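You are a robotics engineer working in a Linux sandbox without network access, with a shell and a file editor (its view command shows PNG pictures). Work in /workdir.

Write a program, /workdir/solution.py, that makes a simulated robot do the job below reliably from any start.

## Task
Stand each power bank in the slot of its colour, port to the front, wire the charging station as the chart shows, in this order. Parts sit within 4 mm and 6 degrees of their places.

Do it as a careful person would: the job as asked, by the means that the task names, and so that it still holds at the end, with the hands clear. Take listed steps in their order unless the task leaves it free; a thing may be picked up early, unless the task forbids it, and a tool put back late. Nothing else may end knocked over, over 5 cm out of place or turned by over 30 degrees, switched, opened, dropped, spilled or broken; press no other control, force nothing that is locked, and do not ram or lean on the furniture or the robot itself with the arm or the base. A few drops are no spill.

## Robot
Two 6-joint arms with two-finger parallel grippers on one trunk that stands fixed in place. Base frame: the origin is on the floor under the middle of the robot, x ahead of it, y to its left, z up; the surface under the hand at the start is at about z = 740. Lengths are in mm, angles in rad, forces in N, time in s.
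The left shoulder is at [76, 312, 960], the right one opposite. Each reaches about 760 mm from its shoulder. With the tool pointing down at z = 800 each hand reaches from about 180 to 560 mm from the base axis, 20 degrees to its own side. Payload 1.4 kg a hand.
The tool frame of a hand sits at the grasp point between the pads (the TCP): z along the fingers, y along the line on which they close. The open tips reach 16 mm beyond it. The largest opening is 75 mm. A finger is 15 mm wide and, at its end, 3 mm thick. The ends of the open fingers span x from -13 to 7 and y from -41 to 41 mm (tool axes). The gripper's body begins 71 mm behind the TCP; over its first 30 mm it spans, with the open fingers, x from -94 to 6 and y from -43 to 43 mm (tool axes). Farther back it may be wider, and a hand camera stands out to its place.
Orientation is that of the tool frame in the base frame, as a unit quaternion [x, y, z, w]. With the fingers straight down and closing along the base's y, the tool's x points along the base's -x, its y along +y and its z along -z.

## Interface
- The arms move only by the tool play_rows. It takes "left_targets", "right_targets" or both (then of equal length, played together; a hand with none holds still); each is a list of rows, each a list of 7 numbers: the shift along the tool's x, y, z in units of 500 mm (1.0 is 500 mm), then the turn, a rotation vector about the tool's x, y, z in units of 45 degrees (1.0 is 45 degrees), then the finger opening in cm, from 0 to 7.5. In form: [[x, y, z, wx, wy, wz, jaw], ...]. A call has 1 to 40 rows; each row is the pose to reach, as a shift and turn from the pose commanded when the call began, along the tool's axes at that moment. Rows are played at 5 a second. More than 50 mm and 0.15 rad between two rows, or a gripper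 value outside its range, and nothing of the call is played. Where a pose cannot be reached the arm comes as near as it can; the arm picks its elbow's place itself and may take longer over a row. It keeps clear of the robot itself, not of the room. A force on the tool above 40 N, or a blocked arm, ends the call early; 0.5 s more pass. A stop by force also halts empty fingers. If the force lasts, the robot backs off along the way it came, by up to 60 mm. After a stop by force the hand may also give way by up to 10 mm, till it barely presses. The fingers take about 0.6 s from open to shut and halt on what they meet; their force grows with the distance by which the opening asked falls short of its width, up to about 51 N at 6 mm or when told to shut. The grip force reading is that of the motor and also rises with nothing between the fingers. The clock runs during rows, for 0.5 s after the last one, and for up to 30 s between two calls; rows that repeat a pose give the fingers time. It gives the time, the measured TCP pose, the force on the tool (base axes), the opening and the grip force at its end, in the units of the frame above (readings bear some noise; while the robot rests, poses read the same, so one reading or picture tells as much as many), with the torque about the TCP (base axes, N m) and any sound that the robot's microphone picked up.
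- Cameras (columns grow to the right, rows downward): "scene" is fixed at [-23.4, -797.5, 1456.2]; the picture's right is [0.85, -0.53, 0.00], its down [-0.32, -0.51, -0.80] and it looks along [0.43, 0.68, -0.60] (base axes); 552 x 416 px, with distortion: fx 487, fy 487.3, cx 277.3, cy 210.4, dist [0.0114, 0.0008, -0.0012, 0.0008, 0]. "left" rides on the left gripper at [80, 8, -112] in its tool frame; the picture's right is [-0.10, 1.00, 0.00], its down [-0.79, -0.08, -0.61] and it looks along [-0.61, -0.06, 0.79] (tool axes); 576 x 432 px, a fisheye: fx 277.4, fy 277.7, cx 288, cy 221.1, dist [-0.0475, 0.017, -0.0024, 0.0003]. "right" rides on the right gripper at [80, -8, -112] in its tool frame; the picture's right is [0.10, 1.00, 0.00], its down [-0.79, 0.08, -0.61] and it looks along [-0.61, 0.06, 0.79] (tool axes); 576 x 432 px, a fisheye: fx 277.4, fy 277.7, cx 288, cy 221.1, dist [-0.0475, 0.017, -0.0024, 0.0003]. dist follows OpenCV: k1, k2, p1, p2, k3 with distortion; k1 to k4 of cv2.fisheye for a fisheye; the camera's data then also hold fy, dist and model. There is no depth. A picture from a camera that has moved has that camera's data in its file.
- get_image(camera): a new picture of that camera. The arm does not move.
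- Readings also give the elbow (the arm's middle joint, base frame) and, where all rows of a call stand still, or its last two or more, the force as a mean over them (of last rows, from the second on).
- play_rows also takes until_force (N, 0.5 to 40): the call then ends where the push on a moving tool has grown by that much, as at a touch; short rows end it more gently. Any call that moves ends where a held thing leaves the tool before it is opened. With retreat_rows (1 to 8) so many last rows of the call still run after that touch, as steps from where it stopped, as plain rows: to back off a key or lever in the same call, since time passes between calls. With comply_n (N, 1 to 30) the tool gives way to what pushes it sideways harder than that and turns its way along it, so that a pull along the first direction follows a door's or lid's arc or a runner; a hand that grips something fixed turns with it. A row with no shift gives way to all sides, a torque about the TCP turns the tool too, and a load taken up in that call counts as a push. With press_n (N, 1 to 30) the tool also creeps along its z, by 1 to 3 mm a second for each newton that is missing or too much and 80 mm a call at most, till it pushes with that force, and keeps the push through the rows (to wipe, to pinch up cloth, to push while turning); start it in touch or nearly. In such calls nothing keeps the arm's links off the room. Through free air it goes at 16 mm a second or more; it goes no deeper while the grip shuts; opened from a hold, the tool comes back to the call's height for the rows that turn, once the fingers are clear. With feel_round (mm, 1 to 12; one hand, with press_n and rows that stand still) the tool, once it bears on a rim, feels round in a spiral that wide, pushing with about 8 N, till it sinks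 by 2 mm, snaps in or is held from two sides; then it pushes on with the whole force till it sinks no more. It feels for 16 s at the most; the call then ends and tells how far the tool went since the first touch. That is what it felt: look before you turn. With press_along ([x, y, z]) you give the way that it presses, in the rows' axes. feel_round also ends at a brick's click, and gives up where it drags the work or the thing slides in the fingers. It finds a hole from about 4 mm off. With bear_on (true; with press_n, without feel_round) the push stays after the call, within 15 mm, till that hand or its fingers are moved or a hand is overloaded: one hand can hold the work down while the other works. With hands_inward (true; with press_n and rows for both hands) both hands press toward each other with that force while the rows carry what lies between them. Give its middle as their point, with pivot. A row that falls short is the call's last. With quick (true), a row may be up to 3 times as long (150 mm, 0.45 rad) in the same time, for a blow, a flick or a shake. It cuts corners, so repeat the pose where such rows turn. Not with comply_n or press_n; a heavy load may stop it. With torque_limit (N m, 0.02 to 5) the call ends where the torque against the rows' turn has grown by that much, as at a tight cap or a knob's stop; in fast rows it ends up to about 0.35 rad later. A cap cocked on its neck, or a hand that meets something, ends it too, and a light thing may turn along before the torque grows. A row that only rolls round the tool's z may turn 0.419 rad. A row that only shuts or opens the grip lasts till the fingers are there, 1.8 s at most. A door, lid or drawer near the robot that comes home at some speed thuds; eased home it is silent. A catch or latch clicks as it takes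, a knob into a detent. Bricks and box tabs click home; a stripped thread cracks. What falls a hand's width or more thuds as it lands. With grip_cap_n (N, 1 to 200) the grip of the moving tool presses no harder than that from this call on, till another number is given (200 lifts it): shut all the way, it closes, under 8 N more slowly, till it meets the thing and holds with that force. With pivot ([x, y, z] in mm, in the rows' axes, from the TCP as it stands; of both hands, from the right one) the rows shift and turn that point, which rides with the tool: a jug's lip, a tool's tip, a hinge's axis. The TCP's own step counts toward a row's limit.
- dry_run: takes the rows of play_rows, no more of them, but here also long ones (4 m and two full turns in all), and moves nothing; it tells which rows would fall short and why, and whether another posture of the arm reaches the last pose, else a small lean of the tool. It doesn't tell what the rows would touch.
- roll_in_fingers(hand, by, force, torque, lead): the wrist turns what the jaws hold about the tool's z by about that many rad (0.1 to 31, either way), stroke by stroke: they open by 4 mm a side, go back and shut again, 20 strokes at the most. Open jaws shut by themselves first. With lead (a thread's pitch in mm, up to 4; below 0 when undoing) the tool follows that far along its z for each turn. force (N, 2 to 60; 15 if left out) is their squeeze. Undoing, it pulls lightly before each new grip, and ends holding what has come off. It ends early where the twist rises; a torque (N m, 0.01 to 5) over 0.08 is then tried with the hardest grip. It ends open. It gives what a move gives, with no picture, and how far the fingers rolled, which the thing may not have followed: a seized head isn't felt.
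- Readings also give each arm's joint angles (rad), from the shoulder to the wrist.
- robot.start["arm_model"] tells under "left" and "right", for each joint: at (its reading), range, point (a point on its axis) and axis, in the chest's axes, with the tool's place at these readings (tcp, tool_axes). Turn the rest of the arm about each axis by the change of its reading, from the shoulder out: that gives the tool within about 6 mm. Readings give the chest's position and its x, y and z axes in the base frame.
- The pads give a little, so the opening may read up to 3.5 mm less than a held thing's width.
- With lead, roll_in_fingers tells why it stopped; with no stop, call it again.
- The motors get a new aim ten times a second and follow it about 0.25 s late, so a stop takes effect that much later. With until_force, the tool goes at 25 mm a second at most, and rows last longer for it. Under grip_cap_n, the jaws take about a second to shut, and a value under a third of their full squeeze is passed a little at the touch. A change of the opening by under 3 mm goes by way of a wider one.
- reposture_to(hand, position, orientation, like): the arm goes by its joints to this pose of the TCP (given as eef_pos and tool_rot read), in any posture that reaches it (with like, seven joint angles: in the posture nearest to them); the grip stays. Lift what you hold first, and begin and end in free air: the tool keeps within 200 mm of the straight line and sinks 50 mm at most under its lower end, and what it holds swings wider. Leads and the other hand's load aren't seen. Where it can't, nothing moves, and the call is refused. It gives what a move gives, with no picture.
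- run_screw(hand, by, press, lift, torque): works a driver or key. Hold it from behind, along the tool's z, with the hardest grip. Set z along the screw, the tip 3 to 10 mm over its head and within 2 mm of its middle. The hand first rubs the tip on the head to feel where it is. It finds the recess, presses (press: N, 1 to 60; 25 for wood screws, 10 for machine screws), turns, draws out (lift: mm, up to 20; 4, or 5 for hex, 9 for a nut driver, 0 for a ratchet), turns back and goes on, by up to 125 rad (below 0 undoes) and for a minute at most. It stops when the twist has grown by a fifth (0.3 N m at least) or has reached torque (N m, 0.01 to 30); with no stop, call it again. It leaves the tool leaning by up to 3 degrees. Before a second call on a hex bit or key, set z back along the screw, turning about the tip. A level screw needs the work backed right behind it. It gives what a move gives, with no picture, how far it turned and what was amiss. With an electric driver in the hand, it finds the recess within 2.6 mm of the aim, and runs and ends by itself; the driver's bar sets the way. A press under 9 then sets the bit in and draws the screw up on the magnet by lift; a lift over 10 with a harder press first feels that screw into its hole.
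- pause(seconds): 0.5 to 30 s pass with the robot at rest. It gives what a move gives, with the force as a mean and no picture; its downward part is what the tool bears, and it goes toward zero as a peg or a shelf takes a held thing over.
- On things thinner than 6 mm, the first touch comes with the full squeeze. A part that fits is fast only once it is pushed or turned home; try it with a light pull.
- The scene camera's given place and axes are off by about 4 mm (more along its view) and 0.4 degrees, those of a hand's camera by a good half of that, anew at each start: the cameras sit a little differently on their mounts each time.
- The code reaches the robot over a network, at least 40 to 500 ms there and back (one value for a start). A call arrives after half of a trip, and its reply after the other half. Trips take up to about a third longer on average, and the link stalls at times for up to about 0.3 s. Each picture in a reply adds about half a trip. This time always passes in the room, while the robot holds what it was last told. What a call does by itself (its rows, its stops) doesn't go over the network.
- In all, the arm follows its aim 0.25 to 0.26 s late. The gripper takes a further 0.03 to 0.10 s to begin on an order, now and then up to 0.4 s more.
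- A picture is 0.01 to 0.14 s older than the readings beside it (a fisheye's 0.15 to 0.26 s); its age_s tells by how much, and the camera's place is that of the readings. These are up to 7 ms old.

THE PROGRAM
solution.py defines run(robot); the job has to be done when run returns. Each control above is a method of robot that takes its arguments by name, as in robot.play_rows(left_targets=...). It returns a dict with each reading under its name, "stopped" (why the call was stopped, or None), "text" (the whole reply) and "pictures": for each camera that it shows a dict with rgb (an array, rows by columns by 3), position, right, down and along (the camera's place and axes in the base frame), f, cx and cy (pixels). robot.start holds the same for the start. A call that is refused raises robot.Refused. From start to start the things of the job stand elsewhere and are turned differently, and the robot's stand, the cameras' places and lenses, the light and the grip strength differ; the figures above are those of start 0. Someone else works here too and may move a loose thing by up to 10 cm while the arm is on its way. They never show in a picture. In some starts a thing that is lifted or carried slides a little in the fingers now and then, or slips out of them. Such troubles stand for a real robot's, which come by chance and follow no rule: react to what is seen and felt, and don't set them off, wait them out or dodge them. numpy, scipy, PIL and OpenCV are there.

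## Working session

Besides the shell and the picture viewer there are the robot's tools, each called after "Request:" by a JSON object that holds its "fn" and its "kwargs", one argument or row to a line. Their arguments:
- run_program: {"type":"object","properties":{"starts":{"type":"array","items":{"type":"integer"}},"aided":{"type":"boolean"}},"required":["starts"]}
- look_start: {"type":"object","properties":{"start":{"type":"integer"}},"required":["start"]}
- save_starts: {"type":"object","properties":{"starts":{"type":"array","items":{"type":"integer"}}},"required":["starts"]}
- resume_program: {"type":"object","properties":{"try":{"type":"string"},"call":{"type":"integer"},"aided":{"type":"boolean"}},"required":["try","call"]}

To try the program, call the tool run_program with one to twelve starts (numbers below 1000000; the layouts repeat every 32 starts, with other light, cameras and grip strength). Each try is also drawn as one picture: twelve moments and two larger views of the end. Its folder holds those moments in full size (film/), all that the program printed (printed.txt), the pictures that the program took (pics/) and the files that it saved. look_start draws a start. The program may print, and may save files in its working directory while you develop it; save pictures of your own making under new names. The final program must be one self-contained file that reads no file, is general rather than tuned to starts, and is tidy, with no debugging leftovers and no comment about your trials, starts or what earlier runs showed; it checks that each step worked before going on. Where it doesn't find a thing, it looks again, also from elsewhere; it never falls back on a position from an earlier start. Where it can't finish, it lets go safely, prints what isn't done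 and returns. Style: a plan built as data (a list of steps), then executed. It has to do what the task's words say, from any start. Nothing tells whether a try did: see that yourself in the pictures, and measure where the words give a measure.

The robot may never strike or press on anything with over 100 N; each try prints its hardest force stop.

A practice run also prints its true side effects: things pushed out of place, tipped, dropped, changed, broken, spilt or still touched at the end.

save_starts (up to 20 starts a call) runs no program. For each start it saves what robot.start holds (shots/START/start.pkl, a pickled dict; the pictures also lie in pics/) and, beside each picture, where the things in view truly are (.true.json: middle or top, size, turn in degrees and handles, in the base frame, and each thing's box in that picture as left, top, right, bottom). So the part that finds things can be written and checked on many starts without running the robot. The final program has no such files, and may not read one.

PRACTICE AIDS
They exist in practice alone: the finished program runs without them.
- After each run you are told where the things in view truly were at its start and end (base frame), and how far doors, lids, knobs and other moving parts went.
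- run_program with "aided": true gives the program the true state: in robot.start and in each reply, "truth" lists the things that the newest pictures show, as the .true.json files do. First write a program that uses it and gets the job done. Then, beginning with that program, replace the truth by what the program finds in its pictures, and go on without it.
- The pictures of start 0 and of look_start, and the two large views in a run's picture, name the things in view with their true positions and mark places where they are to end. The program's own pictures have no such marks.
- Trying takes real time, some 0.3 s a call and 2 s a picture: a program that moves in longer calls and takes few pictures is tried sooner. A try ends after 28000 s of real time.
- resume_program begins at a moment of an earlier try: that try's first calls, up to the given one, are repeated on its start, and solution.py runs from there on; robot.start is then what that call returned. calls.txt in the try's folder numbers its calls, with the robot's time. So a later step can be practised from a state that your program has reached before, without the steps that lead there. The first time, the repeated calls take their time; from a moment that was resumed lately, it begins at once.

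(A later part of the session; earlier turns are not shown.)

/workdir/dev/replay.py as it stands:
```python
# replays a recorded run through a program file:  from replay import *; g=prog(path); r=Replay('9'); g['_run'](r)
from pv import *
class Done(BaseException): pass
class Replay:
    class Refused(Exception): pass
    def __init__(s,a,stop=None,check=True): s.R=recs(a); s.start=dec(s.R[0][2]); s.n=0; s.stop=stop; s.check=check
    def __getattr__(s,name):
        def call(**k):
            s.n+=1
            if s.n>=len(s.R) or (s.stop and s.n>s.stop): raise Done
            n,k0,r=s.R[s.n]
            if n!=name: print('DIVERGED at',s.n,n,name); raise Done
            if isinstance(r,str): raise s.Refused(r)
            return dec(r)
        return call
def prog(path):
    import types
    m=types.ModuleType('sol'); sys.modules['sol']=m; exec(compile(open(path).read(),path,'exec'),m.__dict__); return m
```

```bash
cd /workdir && cat src/30_shape.py; sed -n 75,170p src/40_things.py
```

```text
# ---------------------------------------------------------------- shapes and their fit to a picture

class Shape:
    """A rigid thing made of boxes and flat marks, with sample points along its edges.

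    A sample holds: a point, the edge's direction, the two normals that meet there, the
    rounding (below zero on the rim of a mark), its ink, its weight and its box's number.
    """

    def __init__(self, pitch):
        self.pitch = pitch
        self.boxes = np.zeros((0, 2, 3))
        self.box_inks = np.zeros(0, int)
        self.samples = np.zeros((0, 16))

    def edge(self, a, b, first, second, rounding, ink, weight=1.0, box=0, pitch=None):
        a, b = np.array([a, b], float)
        count = max(1, int(round(np.linalg.norm(b - a) / (pitch or self.pitch))))
        points = a + np.outer((np.arange(count) + 0.5) / count, b - a)
        rest = np.r_[unit(b - a), first, second, rounding, INKS.index(ink), weight, box]
        self.samples = np.r_[self.samples, np.c_[points, np.tile(rest, (count, 1))]]

    def box(self, xs, ys, zs, ink, rounding=0.0, weight=1.0, pitch=None):
        ends = np.sort(np.array([xs, ys, zs], float), 1).T
        middle, half = ends.mean(0), (ends[1] - ends[0]) / 2 - rounding
        E = np.eye(3)
        for i in range(3) if weight else ():
            for s, t in grid([-1, 1], [-1, 1]):
                first, second = s * E[i - 1], t * E[i - 2]
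                centre = middle + (first + second) * half
                self.edge(centre - E[i] * half, centre + E[i] * half, first, second,
                          rounding, ink, weight, len(self.boxes), pitch)
        self.boxes = np.r_[self.boxes, [ends]]
        self.box_inks = np.r_[self.box_inks, INKS.index(ink)]
        return self

    def mark(self, centre, width, height, ink, disc=False, weight=1.0, pitch=None):
        """A flat mark on the face of the latest box that looks along -x."""
        if disc:
            turn = np.arange(9) * np.pi / 4
            rim = 1.08 * np.c_[np.cos(turn), np.sin(turn)]
        else:
            rim = np.array([[1, 1], [-1, 1], [-1, -1], [1, -1], [1, 1]])
        rim = centre + np.c_[np.zeros(len(rim)), rim * [width / 2, height / 2]]
        for a, b in zip(rim, rim[1:]):
            outward = unit(np.cross(b - a, [1, 0, 0]))
            trim = 0 if disc else 0.7 * unit(b - a)
            self.edge(a + trim, b - trim, [-1, 0, 0], outward, -1, ink, weight, len(self.boxes) - 1, pitch)
        return self

    def rim(self, corners, normal, outward, ink):
        """A line of edges in the plane with this normal, with the ink ending toward `outward`."""
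        corners = np.array(corners, float)
        for a, b in zip(corners, corners[1:]):
            across = unit(np.cross(b - a, normal))
            self.edge(a, b, unit(EYE - a), across * np.sign(across @ outward), -1, ink, 1, 0,
                      min(self.pitch, np.linalg.norm(b - a) / 3))
        return self

    def hits(self, eye, points):
        """Where the rays through the points enter each box (1 is the point itself)."""
        step = points - eye
        t = (self.boxes - eye) / np.where(np.abs(step) < 1e-9, 1e-9, step)[:, None, None]
        near, far = t.min(2).max(-1), t.max(2).min(-1)
        return np.where((near < far) & (near > 0), near, np.inf)

    def outline(self, eye):
        """The samples seen from `eye`: their numbers, points and outward directions."""
        S = self.samples
        core, along, first, second, rounding = S[:, :3], S[:, 3:6], S[:, 6:9], S[:, 9:12], S[:, 12]
        view = unit(eye - core)
        a, b = (view * first).sum(1), (view * second).sum(1)
        flat = rounding < 0
        ids = np.flatnonzero(np.where(flat, a > 0.3, a * b < 0))
        out = unit(np.cross(along[ids], view[ids]))
        out *= np.sign((out * (first + second)[ids]).sum(1))[:, None]
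        out[flat[ids]] = second[ids][flat[ids]]
        points = core[ids] + out * np.maximum(rounding[ids], 0)[:, None]
        t = self.hits(eye, points + out)
        t[np.arange(len(ids)), S[ids, 15].astype(int)] = np.inf
        nearest = t.min(1)
        alike = np.isfinite(nearest) & (self.box_inks[t.argmin(1)] == S[ids, 13]) & ~flat[ids]
        keep = (nearest > 0.995) & ~alike
        return ids[keep], points[keep], out[keep]


@dataclass
class Fit:
    """Where a shape lies in a camera's frame, and how well its edges were found."""
    pose: np.ndarray
    information: np.ndarray = field(default_factory=lambda: np.zeros((6, 6)))
    found: float = 0.0
    share: float = 0.0


def edge_points(picture, shape, seen):
    """The shape's visible samples with their pixels and outward normals in the picture."""
    ids, points, out = shape.outline(inv(seen)[:3, 3])
    pixels = picture.project(apply(seen, points))
    along = unit(picture.project(apply(seen, points + 0.2 * shape.samples[ids, 3:6])) - pixels)
    normals = along[:, ::-1] * [1, -1]
    outward = picture.project(apply(seen, points + 0.2 * out)) - pixels
    normals *= np.sign((normals * outward).sum(1))[:, None]
    keep = picture.shows(pixels - 2 * normals) & picture.shows(pixels + 2 * normals)
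    return ids[keep], points[keep], pixels[keep], normals[keep]


def find_edges(picture, inks, pixels, normals, reach):
    """How far along each normal its ink ends, and how clearly (0 to 1)."""
    steps = np.arange(-reach - 2, reach + 2.1, 0.5)
    track = pixels[:, None] + normals[:, None] * steps[:, None]
    rgb = picture.colours(track)
    rows = np.arange(len(pixels))
    ink = ink_maps(rgb)[rows, :, inks]
    drop = (ink[:, :-8] + ink[:, 2:-6] - ink[:, 6:-2] - ink[:, 8:]) / 2 / LEAST_STEP[inks, None]
    drop *= picture.shows(track)[:, 4:-4]
    best = (drop * np.exp(-0.5 * (steps[4:-4] / reach) ** 2)).argmax(1)
    window = rgb[rows[:, None], best[:, None] + np.arange(9)]
    change = window[:, 0] - window[:, -1]
    part = ((window - window[:, -1:]) * change[:, None]).sum(2) / ((change ** 2).sum(1)[:, None] + 1)
    shift = steps[best] + 0.5 * (np.clip(part, 0, 1).sum(1) - 0.5)
    return shift, np.clip(drop[rows, best] - 0.6, 0, 1)


def fit_shape(picture, shape, seen, covariance, reaches=(6, 4, 2, 2), expected=None):
    """Moves the shape from `seen` till its edges lie on those of the picture.

    `covariance`, in the shape's own axes, tells how far it may stray from `expected`.
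    """
    expected = seen if expected is None else expected
    prior = np.linalg.inv(covariance)
    fit = Fit(seen)
    for reach in reaches:
        ids, points, pixels, normals = edge_points(picture, shape, seen)
        if len(ids) < 6:
            return Fit(seen)
        shift, clarity = find_edges(picture, shape.samples[ids, 13].astype(int), pixels, normals, reach)
        goal = (pixels * normals).sum(1) + shift
        weight = clarity * shape.samples[ids, 14]
        local = apply(seen, points)
        across = (picture.project(local) * normals).sum(1)
        slope = np.stack([(picture.project(local + 0.01 * e) * normals).sum(1) - across
                          for e in seen[:3, :3].T], 1) / 0.01
        J = np.c_[slope, np.cross(points, slope)]
        for scale in (0.6 * reach, 0.4 * reach, 0.3 * reach):
            miss = goal - (picture.project(apply(seen, points)) * normals).sum(1)
            W = weight / (1 + (miss / scale) ** 2) ** 2 / max(1.0, 0.5 * reach) ** 2
            information = J.T @ (J * W[:, None])
            pull = J.T @ (W * miss) + prior @ offset(seen, expected)
            seen = seen @ nudge(np.linalg.solve(information + prior, pull))
        good = (clarity > 0.3) / (1 + (miss / 0.9) ** 4)
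        fit = Fit(seen, information, good.sum(), np.average(good, weights=shape.samples[ids, 14]))
    return fit


def best_swing(picture, shape, seen, reach, rolls=(0,)):
    """Turns the camera, by up to `reach` pixels and by each roll, to where the edges match best."""
    layers = cv2.GaussianBlur(picture.inks, (0, 0), 1.2) / LEAST_STEP
    ids, points, pixels, normals = edge_points(picture, shape, seen)
    if len(ids) < 6:
        return seen
    pick = np.linspace(0, len(ids) - 1, min(len(ids), 300)).astype(int)
    inks, normals = shape.samples[ids[pick], 13].astype(int), normals[pick]
    weight, local = shape.samples[ids[pick], 14], apply(seen, points[pick])
    steps = np.arange(-reach, reach + 1, 2.5) / picture.focal[0]
    turns = Rotation.from_rotvec(grid(steps, steps, np.array(rolls) * DEG)).as_matrix()
    moved = picture.project(local @ turns.transpose(0, 2, 1))
    sides = [np.clip(np.round(moved + s * normals).astype(int), 0, picture.size - 1) for s in (-2, 2)]
    inner, outer = (layers[u[..., 1], u[..., 0], inks] for u in sides)
    score = (np.clip(inner - outer, -0.5, 1.5) * picture.shows(moved)) @ weight
    return pose(axes=turns[score.argmax()]) @ seen



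@functools.cache
def plug_ends(kind, ink, held):
    """The edges of a plug that show in the fingers (shoulders and front) or in a port (shoulders and flanks)."""
    housing = np.array(PLUGS[kind][0])
    x, y, z = housing / 2 - 2
    shape = Shape(0.8 if held else 2).box(*np.outer(housing, [-0.5, 0.5]), ink, weight=0)
    for side, up in grid([-1, 1], [-1, 1]):
        shape.edge((-x, side * 3.4, up * z), (-x, side * (y + 0.7), up * z), (-1, 0, 0), (0, 0, up), 2, ink,
                   pitch=(y - 2.7) / 4)
        if held:
            shape.edge((x, 0, up * z), (x, side * 3, up * z), (1, 0, 0), (0, 0, up), 2, ink)
        else:
            shape.edge((-x, side * y, up * z), (-3, side * y, up * z), (0, side, 0), (0, 0, up), 2, ink)
    return shape


STATION = station_shape()
CHART_LEAN = pose(axes=ry(28 * DEG))
CHART_BOARD = np.array([[(-2, -210, 0), (6, 210, 318)]], float)
CHART_FOOT = np.array([[(0, -210, 0), (175, 210, 3)]], float)
CHART_LINES = {"red": (171, 56, 107), "green": (139, 31, 85), "blue": (107, 5, 63),     # a drawn lead's two
               "yellow": (-20, -106, 109), "dark": (-46, -172, 72)}                     # ends, and its lowest point
GAPS = np.array([[(0, -292, 0), (105, 290, 12)]], float)
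RACK = np.array([[(-7, 136, 0), (106, 264, 29)]], float)
WALL = np.array([[(-600, 630, -100), (900, 900, 900)]], float)
TABLE_TOP = np.array([[-225.0, -610], [470, 610]])


@dataclass(eq=False)
class Thing:
    """A bank or a plug, and where it was last seen."""
    kind: str
    ink: str
    pose: np.ndarray = None
    range: float = np.inf       # from how far it was seen
    placed: bool = False
    port: str = None            # of a plug: where it belongs
    port_seen: bool = False     # of a bank: whether it is known which end has the port

    def __post_init__(self):
        self.is_bank = self.kind == "bank"
        self.size = BANK if self.is_bank else np.array(PLUGS[self.kind][0], float)
        self.shape = bank_shape(self.ink) if self.is_bank else plug_shape(self.kind, self.ink)

    def __str__(self):
        colour = "black" if self.ink == "dark" else self.ink
        return f"{colour} bank" if self.is_bank else f"{colour} {self.kind} plug"


# ---------------------------------------------------------------- the hand's own shape

FINGER = np.array([(16, -5.3, 2.7), (1.9, -17.9, 5.2), (-11, -26.2, 7.5), (-36, -42, 17.9),
                   (-50, -51, 25), (-64, -60, 28)])      # sections: z, front edge's x, thickness
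FINGER_BACK = 6.0
FINGERTIP = np.array([0.0, 0.0, 16.0])
EYE = np.array([80.0, 0.0, -112.0])
WIDE_OPEN = 75.0


def finger_shape(opening):
    """The outline that the two fingers show to the hand's camera."""
    shape = Shape(3).box((0, 1), (0, 1), (-201, -200), "dark", weight=0)
    for side in (-1, 1):
        y = side * (opening + 1) / 2
        corner = [(FINGER_BACK, y, FINGER[0, 0])]
        inner = corner + [(x, y, z) for z, x, _ in FINGER[:3]]
        outer = corner + [(FINGER_BACK, y + side * thick, z) for z, _, thick in FINGER[:4]]
        shape.rim(inner, (0, -side, 0), (-1, 0, 1), "dark").rim(outer, (1, 0, 0), (0, side, 1), "dark")
    return shape


def hand_parts(opening):
    """The corners of convex pieces that together make up what the camera sees of the hand."""
    parts = [grid([FINGER_BACK, -94], np.linspace(-66, 66, 7), [-64, -90]),
             grid([-10, -80], [-36, 0, 36], [-90, -170])]
    for side in (-1, 1):
        for sections in zip(FINGER, FINGER[1:]):
            parts.append(np.array([(x, side * ((opening + 1) / 2 + t), z) for z, front, thick in sections
                                   for x in (FINGER_BACK, front) for t in (0, thick)]))
    return parts


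def hand_balls(opening):
    """Balls (x, y, z, radius) that fill the hand, for keeping it clear of things."""
    balls = [np.c_[grid(np.linspace(-86, -2, 5), np.linspace(-58, 58, 6), [-72, -95]), np.full(60, 9)],
             [(-44, 0, z, 38) for z in (-120, -160, -200, -240)],
             [(x, 0, EYE[2] - 8, 14) for x in (10, 35, 58)], [(*(EYE + [4, 0, -6]), 27)]]
    for z in (16, 11, 6, 0, -8, -16, -26, -38, -50, -62):
        front, thick = (np.interp(-z, -FINGER[:, 0], FINGER[:, i]) for i in (1, 2))
        xs = np.linspace(front, FINGER_BACK, 3 + int(-front / 15))
        ys = np.outer([-1, 1], (opening + 1) / 2 + np.array([0, thick])).ravel()
        balls.append(grid(xs, ys, [z], [0]))
    return np.concatenate(balls)
```

```bash
cd /workdir && cat dev/x20.py; cat dev/ed.py; cat dev/cv.py; sed -n 1,200p dev/rec.py | cut -c1-200
```

```text
# experiment: tip a bank over, then stand it
def run(robot):
    global best_stance
    w=Worker(robot); carry_out(w,Survey())
    for ink,roll in (('blue',40),('red',-40)):
        b=w.banks[ink]; w.find([b]); arm=w.take(b)
        keep=best_stance; best_stance=lambda t,h: rx(roll*DEG)
        try: w.set_down(arm)
        finally: best_stance=keep
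        w.lose(b,b.pose[:3,3]); b.port_seen=False
        print(ink,carry_out(w,Stand(ink)))
    w.park()
import os,re; os.chdir('/workdir')
def sub(f,a,b):
    f='src/'+[x for x in os.listdir('src') if x.startswith(f)][0] if f[0].isdigit() else f
    s=open(f).read(); assert s.count(a)==1,(f,a,s.count(a)); open(f,'w').write(s.replace(a,b))
def func(f,name,new):
    """replace a function or method (with decorators) by new text"""
    f='src/'+[x for x in os.listdir('src') if x.startswith(f)][0]
    L=open(f).read().split('\n'); i=[k for k,l in enumerate(L) if re.match(rf'\s*def {name}\(',l)]; assert len(i)==1,(name,i); i=i[0]
    ind=len(L[i])-len(L[i].lstrip()); j=i+1
    while j<len(L) and (not L[j].strip() or len(L[j])-len(L[j].lstrip())>ind): j+=1
    while not L[j-1].strip(): j-=1
    while L[i-1].strip().startswith('@'): i-=1
    new=new.strip('\n').split('\n') if new.strip() else []
    if not new:
        while j<len(L) and not L[j].strip() and j<len(L)-2: j+=1
    open(f,'w').write('\n'.join(L[:i]+new+L[j:]))
# cached views: for n,v,truth in cviews(m,'16_2'): ...
from replay import *
import os
def cviews(m,a,only=None):
    R=recs(a); f=rdir(a)+'/views.pkl'
    if os.path.exists(f):
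        D={}; F=open(f,'rb')
        while True:
            try: n,d=pickle.load(F); D[n]=d
            except Exception: break
    else: D=pickle.load(open(f'/workdir/v/views_{a}.pkl','rb'))
    for n,d in D.items():
        if only and not (only(n,d) if callable(only) else n in only): continue
        r=dec(R[n][2]); p=m.Picture(r['pictures'][d['hand']]); p.clear=np.unpackbits(d['clear'])[:p.clear.size].reshape(p.clear.shape)
        v=m.View(p,d['camera']); v.__dict__.update({k:x for k,x in d.items() if k!='clear'}); v.n=n; v.truth=r.get('truth') or []
        yield v


# ======== DEV recorder
import pickle as _pk, time as _tm, traceback as _tb, os as _os
np.set_printoptions(precision=2,suppress=True,linewidth=200)
_S={'n':0,'t':0,'log':None,'truth':None}
def log(*a):
    if _S['log']: print(f"{_S['n']:4d} {_S['t']:5.0f}",*a,file=_S['log'],flush=True)
class _Rec:
    def __init__(s,robot):
        s._r=robot; s.start=robot.start; s.Refused=robot.Refused; s.n=0; s.f=open('rec.pkl','wb'); s._w(('start',{},robot.start))
    def _w(s,x):
        n,k,r=x
        if isinstance(r,dict) and r.get('pictures'):
            r=dict(r); r['pictures']={c:{**p,'rgb':cv2.imencode('.png',np.asarray(p['rgb']))[1]} for c,p in r['pictures'].items()}
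        _pk.dump((n,k,r),s.f); s.f.flush()
    def __getattr__(s,name):
        def call(**k):
            s.n+=1; _S['n']=s.n
            try: r=getattr(s._r,name)(**k)
            except s.Refused as e:
                s._w((name,k,'refused: '+str(e))); log('REFUSED',name,e); raise
            s._w((name,k,r)); _note(name,r)
            return r
        return call
def _note(name,r):
    _S['t']=r.get('time',_S['t'])
    if name=='get_image': _S['truth']=r.get('truth')
    if r.get('stopped'): log('STOPPED',r['stopped'])
    if r.get('heard'): log('HEARD',r['heard'])
    if name!='dry_run':
        for l in r.get('text','').split('\n'):
            if 'short' in l: log('SHORT',l[:250])
def show(T): return 'None' if T is None else f'{T[:3,3].round(1)} h{heading(T)/DEG:.1f} p{-np.arcsin(np.clip(T[2,0],-1,1))/DEG:.1f} r{np.arctan2(T[2,1],T[2,2])/DEG:.1f}'
def showtool(T): return f'{apply(T,FINGERTIP).round(1)} yaw{np.arctan2(-T[0,1],T[1,1])/DEG:.0f} lean{np.arctan2(-T[2,0],-T[2,2])*-1/DEG:.0f} roll{np.arcsin(T[2,1])/DEG:.0f}'
def tru(t):
    T=[x for x in _S['truth'] or [] if ('bank' if t.is_bank else 'plug') in x['name']]
    if not T or t.pose is None: return ''
    x=min(T,key=lambda x:np.linalg.norm(x['centre']-t.pose[:3,3]))
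    if np.linalg.norm(x['centre']-t.pose[:3,3])>45: return '| no truth'
    return f"| true {x['name'][:5]} {x['centre']} h{(x['yaw']+270)%360-180:.0f} tilt{x['tilt']} z{x['foot_top_z']}"
def _wrap(cls,name,before=None,after=None):
    f=getattr(cls,name,None)
    if f is None: return
    def g(s,*a,**k):
        try:
            if before: before(s,*a,**k)
        except Exception as e: log('LOGERR',name,repr(e))
        try: r=f(s,*a,**k)
        except Trouble as e:
            if not getattr(e,'said',0): log('TROUBLE in',name,':',e); e.said=1
            raise
        try:
            if after: after(s,r,*a,**k)
        except Exception as e: log('LOGERR',name,repr(e))
        return r
    setattr(cls,name,g)
_D=np.array([1,1,1,1/DEG,1/DEG,1/DEG])
def _fit(s,r,*a,**k): _S['fit']=r
def _lf(): return f"fit {_S['fit'].share:.2f}/{_S['fit'].found:.0f}"
_fs=fit_shape
def fit_shape(*a,**k):
    r=_fs(*a,**k); _S['fit']=r; return r
_wrap(Worker,'__init__',after=lambda s,r,*a:_S.update(w=s))
_wrap(Arm,'stroke',after=lambda s,r,*a:s.held and not s.held.is_bank and _S.update(raw=_S['w'].tip_place(s).round(1)))
def _look(s,v,arm):
    _pk.dump((_S['n'],dict(camera=v.camera,tool=arm.tool,W=s.station,opening=arm.opening,hold=arm.hold if arm.held else None,held=arm.held and (arm.held.kind,arm.held.ink,arm.held.port),hand=arm.hand,
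_wrap(Worker,'look',after=_look)
def L(s,T): return show(inv(s.station)@T) if T is not None else 'None'
_wrap(Worker,'survey',after=lambda s,r:[log('station',show(s.station),'chart',show(s.chart))]+[log('  ',t,L(s,t.pose),round(t.range) if t.pose is not None else '',t.port_seen or '') for t in s.things(
_wrap(Worker,'sight_station',after=lambda s,r,arm,v:_S.update(st=r))
_wrap(Worker,'stand',lambda s,b:log('=== stand',b)); _wrap(Worker,'connect',lambda s,p:log('=== connect',p[0],p[0].port))
_wrap(Worker,'look_from',after=lambda s,r,poses,p,*a,**k:log('look',s.local(p).round()[:2],s.active.hand if r else 'NO VIEW','st',_S.get('st')))
_wrap(Worker,'look_for_port',after=lambda s,r,b:log('look_for_port',b.port_seen,L(s,b.pose),tru(b)))
_wrap(Worker,'find',after=lambda s,r,*a,**k:[log('found',t,L(s,t.pose),round(t.range),'turn',round(s.turn_home(t,t.pose)/DEG),tru(t)) for t in r])
_wrap(Worker,'see_again',after=lambda s,r,v,t:log('see_again',r,L(s,t.pose),_lf(),'st',_S.get('st'),tru(t)))
_wrap(Worker,'close_on',lambda s,arm,t,g:log('close_on',arm.hand,t,showtool(upright(t)[0]@g.tool),'open',round(g.opening),'cost',round(g.cost,1)),lambda s,r,arm,t,*a:log('holding',arm.opening,'hold',s
_wrap(Arm,'stroke',after=lambda s,r,goal,way,*a:log('  stroke miss',(apply(s.tool,FINGERTIP)-apply(goal,FINGERTIP)).round(1),'F',s.reading('contact_force')))
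_wrap(Arm,'rub',after=lambda s,r,goal,*a:log('  rub miss',(apply(s.tool,FINGERTIP)-apply(goal,FINGERTIP)).round(1),'F',s.reading('contact_force')))
_wrap(Arm,'grip',after=lambda s,r,jaw,*a:jaw==0 and log('  shut',s.opening))
_wrap(Worker,'see_held',lambda s,arm,v:_S.update(hold=arm.hold),lambda s,r,arm,v:log('see_held',r,_lf(),'change',(offset(_S['hold'],arm.hold)*_D).round(1),'open',arm.opening,'st',_S.get('st')))
_wrap(Worker,'resting_place',after=lambda s,r,arm:log('rest',arm.held,L(s,r@arm.hold),showtool(r)))
_wrap(Worker,'way_to_rake',after=lambda s,r,p,h:log('rake',p,r[0].hand,showtool(pose(axes=r[1])),'hook',r[2],'step',r[3].round()))
_wrap(Worker,'lay',lambda s,arm,tool,side:log('lay',side))
_wrap(Worker,'lose',lambda s,t,p:log('lose',t,s.local(p).round()[:2]))
_wrap(Worker,'release',lambda s,arm,*a:log('release',arm.held,L(s,arm.tool@arm.hold)))
_wrap(Worker,'see_port',after=lambda s,r,v,b:log('see_port',b,r,np.array(spot_port(v,b.ink,s.slot(b)) or ()),'st',_S.get('st'),tru(b)))
_wrap(Worker,'see_gap',after=lambda s,r,v,p:log('see_gap',p.port,r and round(r,1),'st',_S.get('st')))
_wrap(Worker,'drive_home',lambda s,arm:log('  TOUCH',arm.held.kind,arm.held.port,_S.get('raw'),s.tip_place(arm)[2].round(1)),lambda s,r,arm:log('  AFTER',r,s.tip_place(arm)))
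for _n in('take','fetch','push_in','move','rake','set_down'): _wrap(Worker,_n)
_wrap(Worker,'press_home',lambda s,p:log('press_home',p))
_wrap(Worker,'recover',lambda s:log('recover'))
_run=run
def run(robot):
    t=_tm.process_time(); _S['log']=open('log.txt','w'); _S['views']=open('views.pkl','wb')
    try: _run(_Rec(robot))
    except Exception: print(_tb.format_exc()[-700:]); log(_tb.format_exc())
    log('cpu',round(_tm.process_time()-t))
def restore(robot,cls=None):
    d=_pk.load(open('/workdir/v/snap.pkl','rb')); robot.start={**d['last'],**robot.start}; w=Worker(robot); T=w.things()
    w.bearings.state,w.bearings.covariance=d['b']; w.station_known=w.surveyed=True; w.active=w.arms.get(d['active']); w.bare=d['bare']; w.chart=d['chart']; w.tangled=d['tangled']; w.last_places={T[i]:
    for t,x in zip(T,d['things']): t.__dict__.update(x)
    for h,x in d['arms'].items(): w.arms[h].__dict__.update(x); w.arms[h].held=None if x['held'] is None else T[x['held']]
    return w
def sound(r): return [l for l in r['text'].split('\n') if not l.startswith(('left_','right_','chest','time','left joints','right joints'))]
```

```bash
cd /workdir && cat src/10_geom.py src/20_picture.py src/00_head.py | grep -v '^\s*$' | head -170; cat dev/replay.py | head -60
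```

```text
# ---------------------------------------------------------------- geometry
DEG = np.pi / 180
TABLE = 740.0
UP = np.array([0.0, 0.0, 1.0])
FINGERS_DOWN = np.diag([-1.0, 1.0, -1.0])
def rx(a):
    c, s = np.cos(a), np.sin(a)
    return np.array([[1, 0, 0], [0, c, -s], [0, s, c]])
def ry(a):
    c, s = np.cos(a), np.sin(a)
    return np.array([[c, 0, s], [0, 1, 0], [-s, 0, c]])
def rz(a):
    c, s = np.cos(a), np.sin(a)
    return np.array([[c, -s, 0], [s, c, 0], [0, 0, 1]])
def pose(place=(0, 0, 0), axes=None):
    """A 4 x 4 rigid transform."""
    T = np.eye(4)
    T[:3, 3] = place
    if axes is not None:
        T[:3, :3] = axes
    return T
def shifted(T, step):
    return pose(step) @ T
def lifted(T, height):
    return shifted(T, height * UP)
def inv(T):
    return pose(-T[:3, :3].T @ T[:3, 3], T[:3, :3].T)
def apply(T, points):
    return np.asarray(points, float) @ T[:3, :3].T + T[:3, 3]
def nudge(step):
    """The transform for a step of six numbers: a shift and a rotation vector."""
    return pose(step[:3], cv2.Rodrigues(np.array(step[3:], float))[0])
def offset(A, B):
    """The step, in A's axes, that takes A to B."""
    D = inv(A) @ B
    return np.r_[D[:3, 3], Rotation.from_matrix(D[:3, :3]).as_rotvec()]
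def adjoint(T):
    """Carries small steps from the frame T to the frame that T is given in."""
    A = np.zeros((6, 6))
    A[:3, :3] = A[3:, 3:] = T[:3, :3]
    A[:3, 3:] = np.cross(T[:3, 3], T[:3, :3].T).T
    return A
def spread(shift, degrees):
    """A covariance from standard deviations in mm and in degrees."""
    return np.diag(np.r_[np.broadcast_to(shift, 3), np.broadcast_to(degrees, 3) * DEG] ** 2.0)
def apart(A, B):
    return np.linalg.norm(A[:3, 3] - B[:3, 3])
def heading(T):
    return np.arctan2(T[1, 0], T[0, 0])
def wrap(angle):
    return (angle + np.pi) % (2 * np.pi) - np.pi
def unit(v):
    return v / (np.linalg.norm(v, axis=-1, keepdims=True) + 1e-12)
def grid(*axes):
    """All combinations of the given values, one to a row."""
    return np.stack(np.meshgrid(*axes, indexing="ij"), -1).reshape(-1, len(axes)).astype(float)
def tool_axes(yaw, lean):
    """Fingers down, then leant forward by `lean`, then turned about the vertical."""
    return rz(yaw) @ ry(-lean) @ FINGERS_DOWN
# ---------------------------------------------------------------- pictures
INKS = ["red", "green", "blue", "yellow", "dark", "pale", "metal"]
LEAST_STEP = np.array([0.06, 0.04, 0.05, 0.07, 0.07, 0.03, 0.06])   # of an edge, for each ink
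def ink_maps(rgb):
    """How strongly each pixel shows each ink; the last axis follows INKS."""
    r, g, b = rgb[..., 0], rgb[..., 1], rgb[..., 2]
    total = r + g + b + 30
    shade = 0.3 * np.log(total)
    return np.stack([(r - np.maximum(g, b)) / total, (g - np.maximum(r, b)) / total,
                     (b - np.maximum(r, g)) / total, (np.minimum(r, g) - b) / total,
                     -shade, (b - r) / total, shade + 2 * (b - r) / total], -1)
class Picture:
    """One picture with its lens. Points are given in the camera's own frame."""
    def __init__(self, shot):
        self.rgb = np.asarray(shot["rgb"], np.float32)
        self.size = np.array(self.rgb.shape[1::-1])
        self.focal = np.array([shot["f"], shot.get("fy", shot["f"])])
        self.middle = np.array([shot["cx"], shot["cy"]])
        self.k = np.array(shot.get("dist", np.zeros(5)), float)
        self.fisheye = shot.get("model") == "fisheye"
        axes = Rotation.from_matrix(np.c_[shot["right"], shot["down"], shot["along"]])
        self.camera = pose(shot["position"], axes.as_matrix())
        self.inks = ink_maps(cv2.GaussianBlur(self.rgb, (0, 0), 0.6))
        self.clear = np.ones(self.rgb.shape[:2], np.uint8)
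        if self.fisheye:
            v, u = np.indices(self.clear.shape)
            self.clear[np.hypot(u - self.middle[0], v - self.middle[1]) > 1.03 * self.focal[0]] = 0
    def project(self, points):
        x, y, z = np.moveaxis(np.asarray(points, float), -1, 0)
        if self.fisheye:
            r = np.hypot(x, y) + 1e-9
            t = np.minimum(np.arctan2(r, z), 1.9)
            gain = t * np.polyval(np.r_[self.k[3::-1], 1], t * t) / r
            return np.stack([x * gain, y * gain], -1) * self.focal + self.middle
        x, y = np.clip(np.array([x, y]) / np.maximum(z, 1e-3), -1.5, 1.5)
        k1, k2, p1, p2, k3 = self.k
        r2 = x * x + y * y
        gain = 1 + r2 * (k1 + r2 * (k2 + r2 * k3))
        return np.stack([x * gain + 2 * p1 * x * y + p2 * (r2 + 2 * x * x),
                         y * gain + 2 * p2 * x * y + p1 * (r2 + 2 * y * y)], -1) * self.focal + self.middle
    def rays(self, pixels):
        u = (np.reshape(pixels, (-1, 2)) - self.middle) / self.focal
        if not self.fisheye:
            u = cv2.undistortPoints(u[:, None], np.eye(3), self.k)[:, 0]
            return unit(np.c_[u, np.ones(len(u))])
        t = d = np.hypot(*u.T) + 1e-9
        for _ in range(8):
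            t = d / np.polyval(np.r_[self.k[3::-1], 1], t * t)
        return np.c_[u * (np.sin(t) / d)[:, None], np.cos(t)]
    def cover(self, points, margin=3):
        """Marks the outline of these points as hidden."""
        hull = cv2.convexHull(np.round(self.project(points)).astype(np.int32))
        cv2.fillConvexPoly(self.clear, hull, 0)
        if margin:
            cv2.polylines(self.clear, [hull], True, 0, 2 * margin)
    def without(self, hidden):
        """The same picture with more of it hidden."""
        other = copy.copy(self)
        other.clear = self.clear * ~hidden
        return other
    def nearest(self, layer, pixels):
        u = np.clip(np.round(pixels).astype(int), 0, self.size - 1)
        return layer[u[..., 1], u[..., 0]]
    def shows(self, pixels):
        inside = ((pixels > 1) & (pixels < self.size - 2)).all(-1)
        return inside & (self.nearest(self.clear, pixels) > 0)
    def colours(self, pixels):
        return cv2.remap(self.rgb, pixels.astype(np.float32), None, cv2.INTER_LINEAR,
                         borderMode=cv2.BORDER_REPLICATE)
"""Stand three power banks in their slots, then wire the charging station."""
import contextlib
import copy
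import functools
import itertools
import re
from dataclasses import dataclass, field
import cv2
import numpy as np
from scipy import ndimage
from scipy.spatial.transform import Rotation
# replays a recorded run through a program file:  from replay import *; g=prog(path); r=Replay('9'); g['_run'](r)
from pv import *
class Done(BaseException): pass
class Replay:
    class Refused(Exception): pass
    def __init__(s,a,stop=None,check=True): s.R=recs(a); s.start=dec(s.R[0][2]); s.n=0; s.stop=stop; s.check=check
    def __getattr__(s,name):
        def call(**k):
            s.n+=1
            if s.n>=len(s.R) or (s.stop and s.n>s.stop): raise Done
            n,k0,r=s.R[s.n]
            if n!=name: print('DIVERGED at',s.n,n,name); raise Done
            if isinstance(r,str): raise s.Refused(r)
            return dec(r)
        return call
def prog(path):
    import types
    m=types.ModuleType('sol'); sys.modules['sol']=m; exec(compile(open(path).read(),path,'exec'),m.__dict__); return m
```

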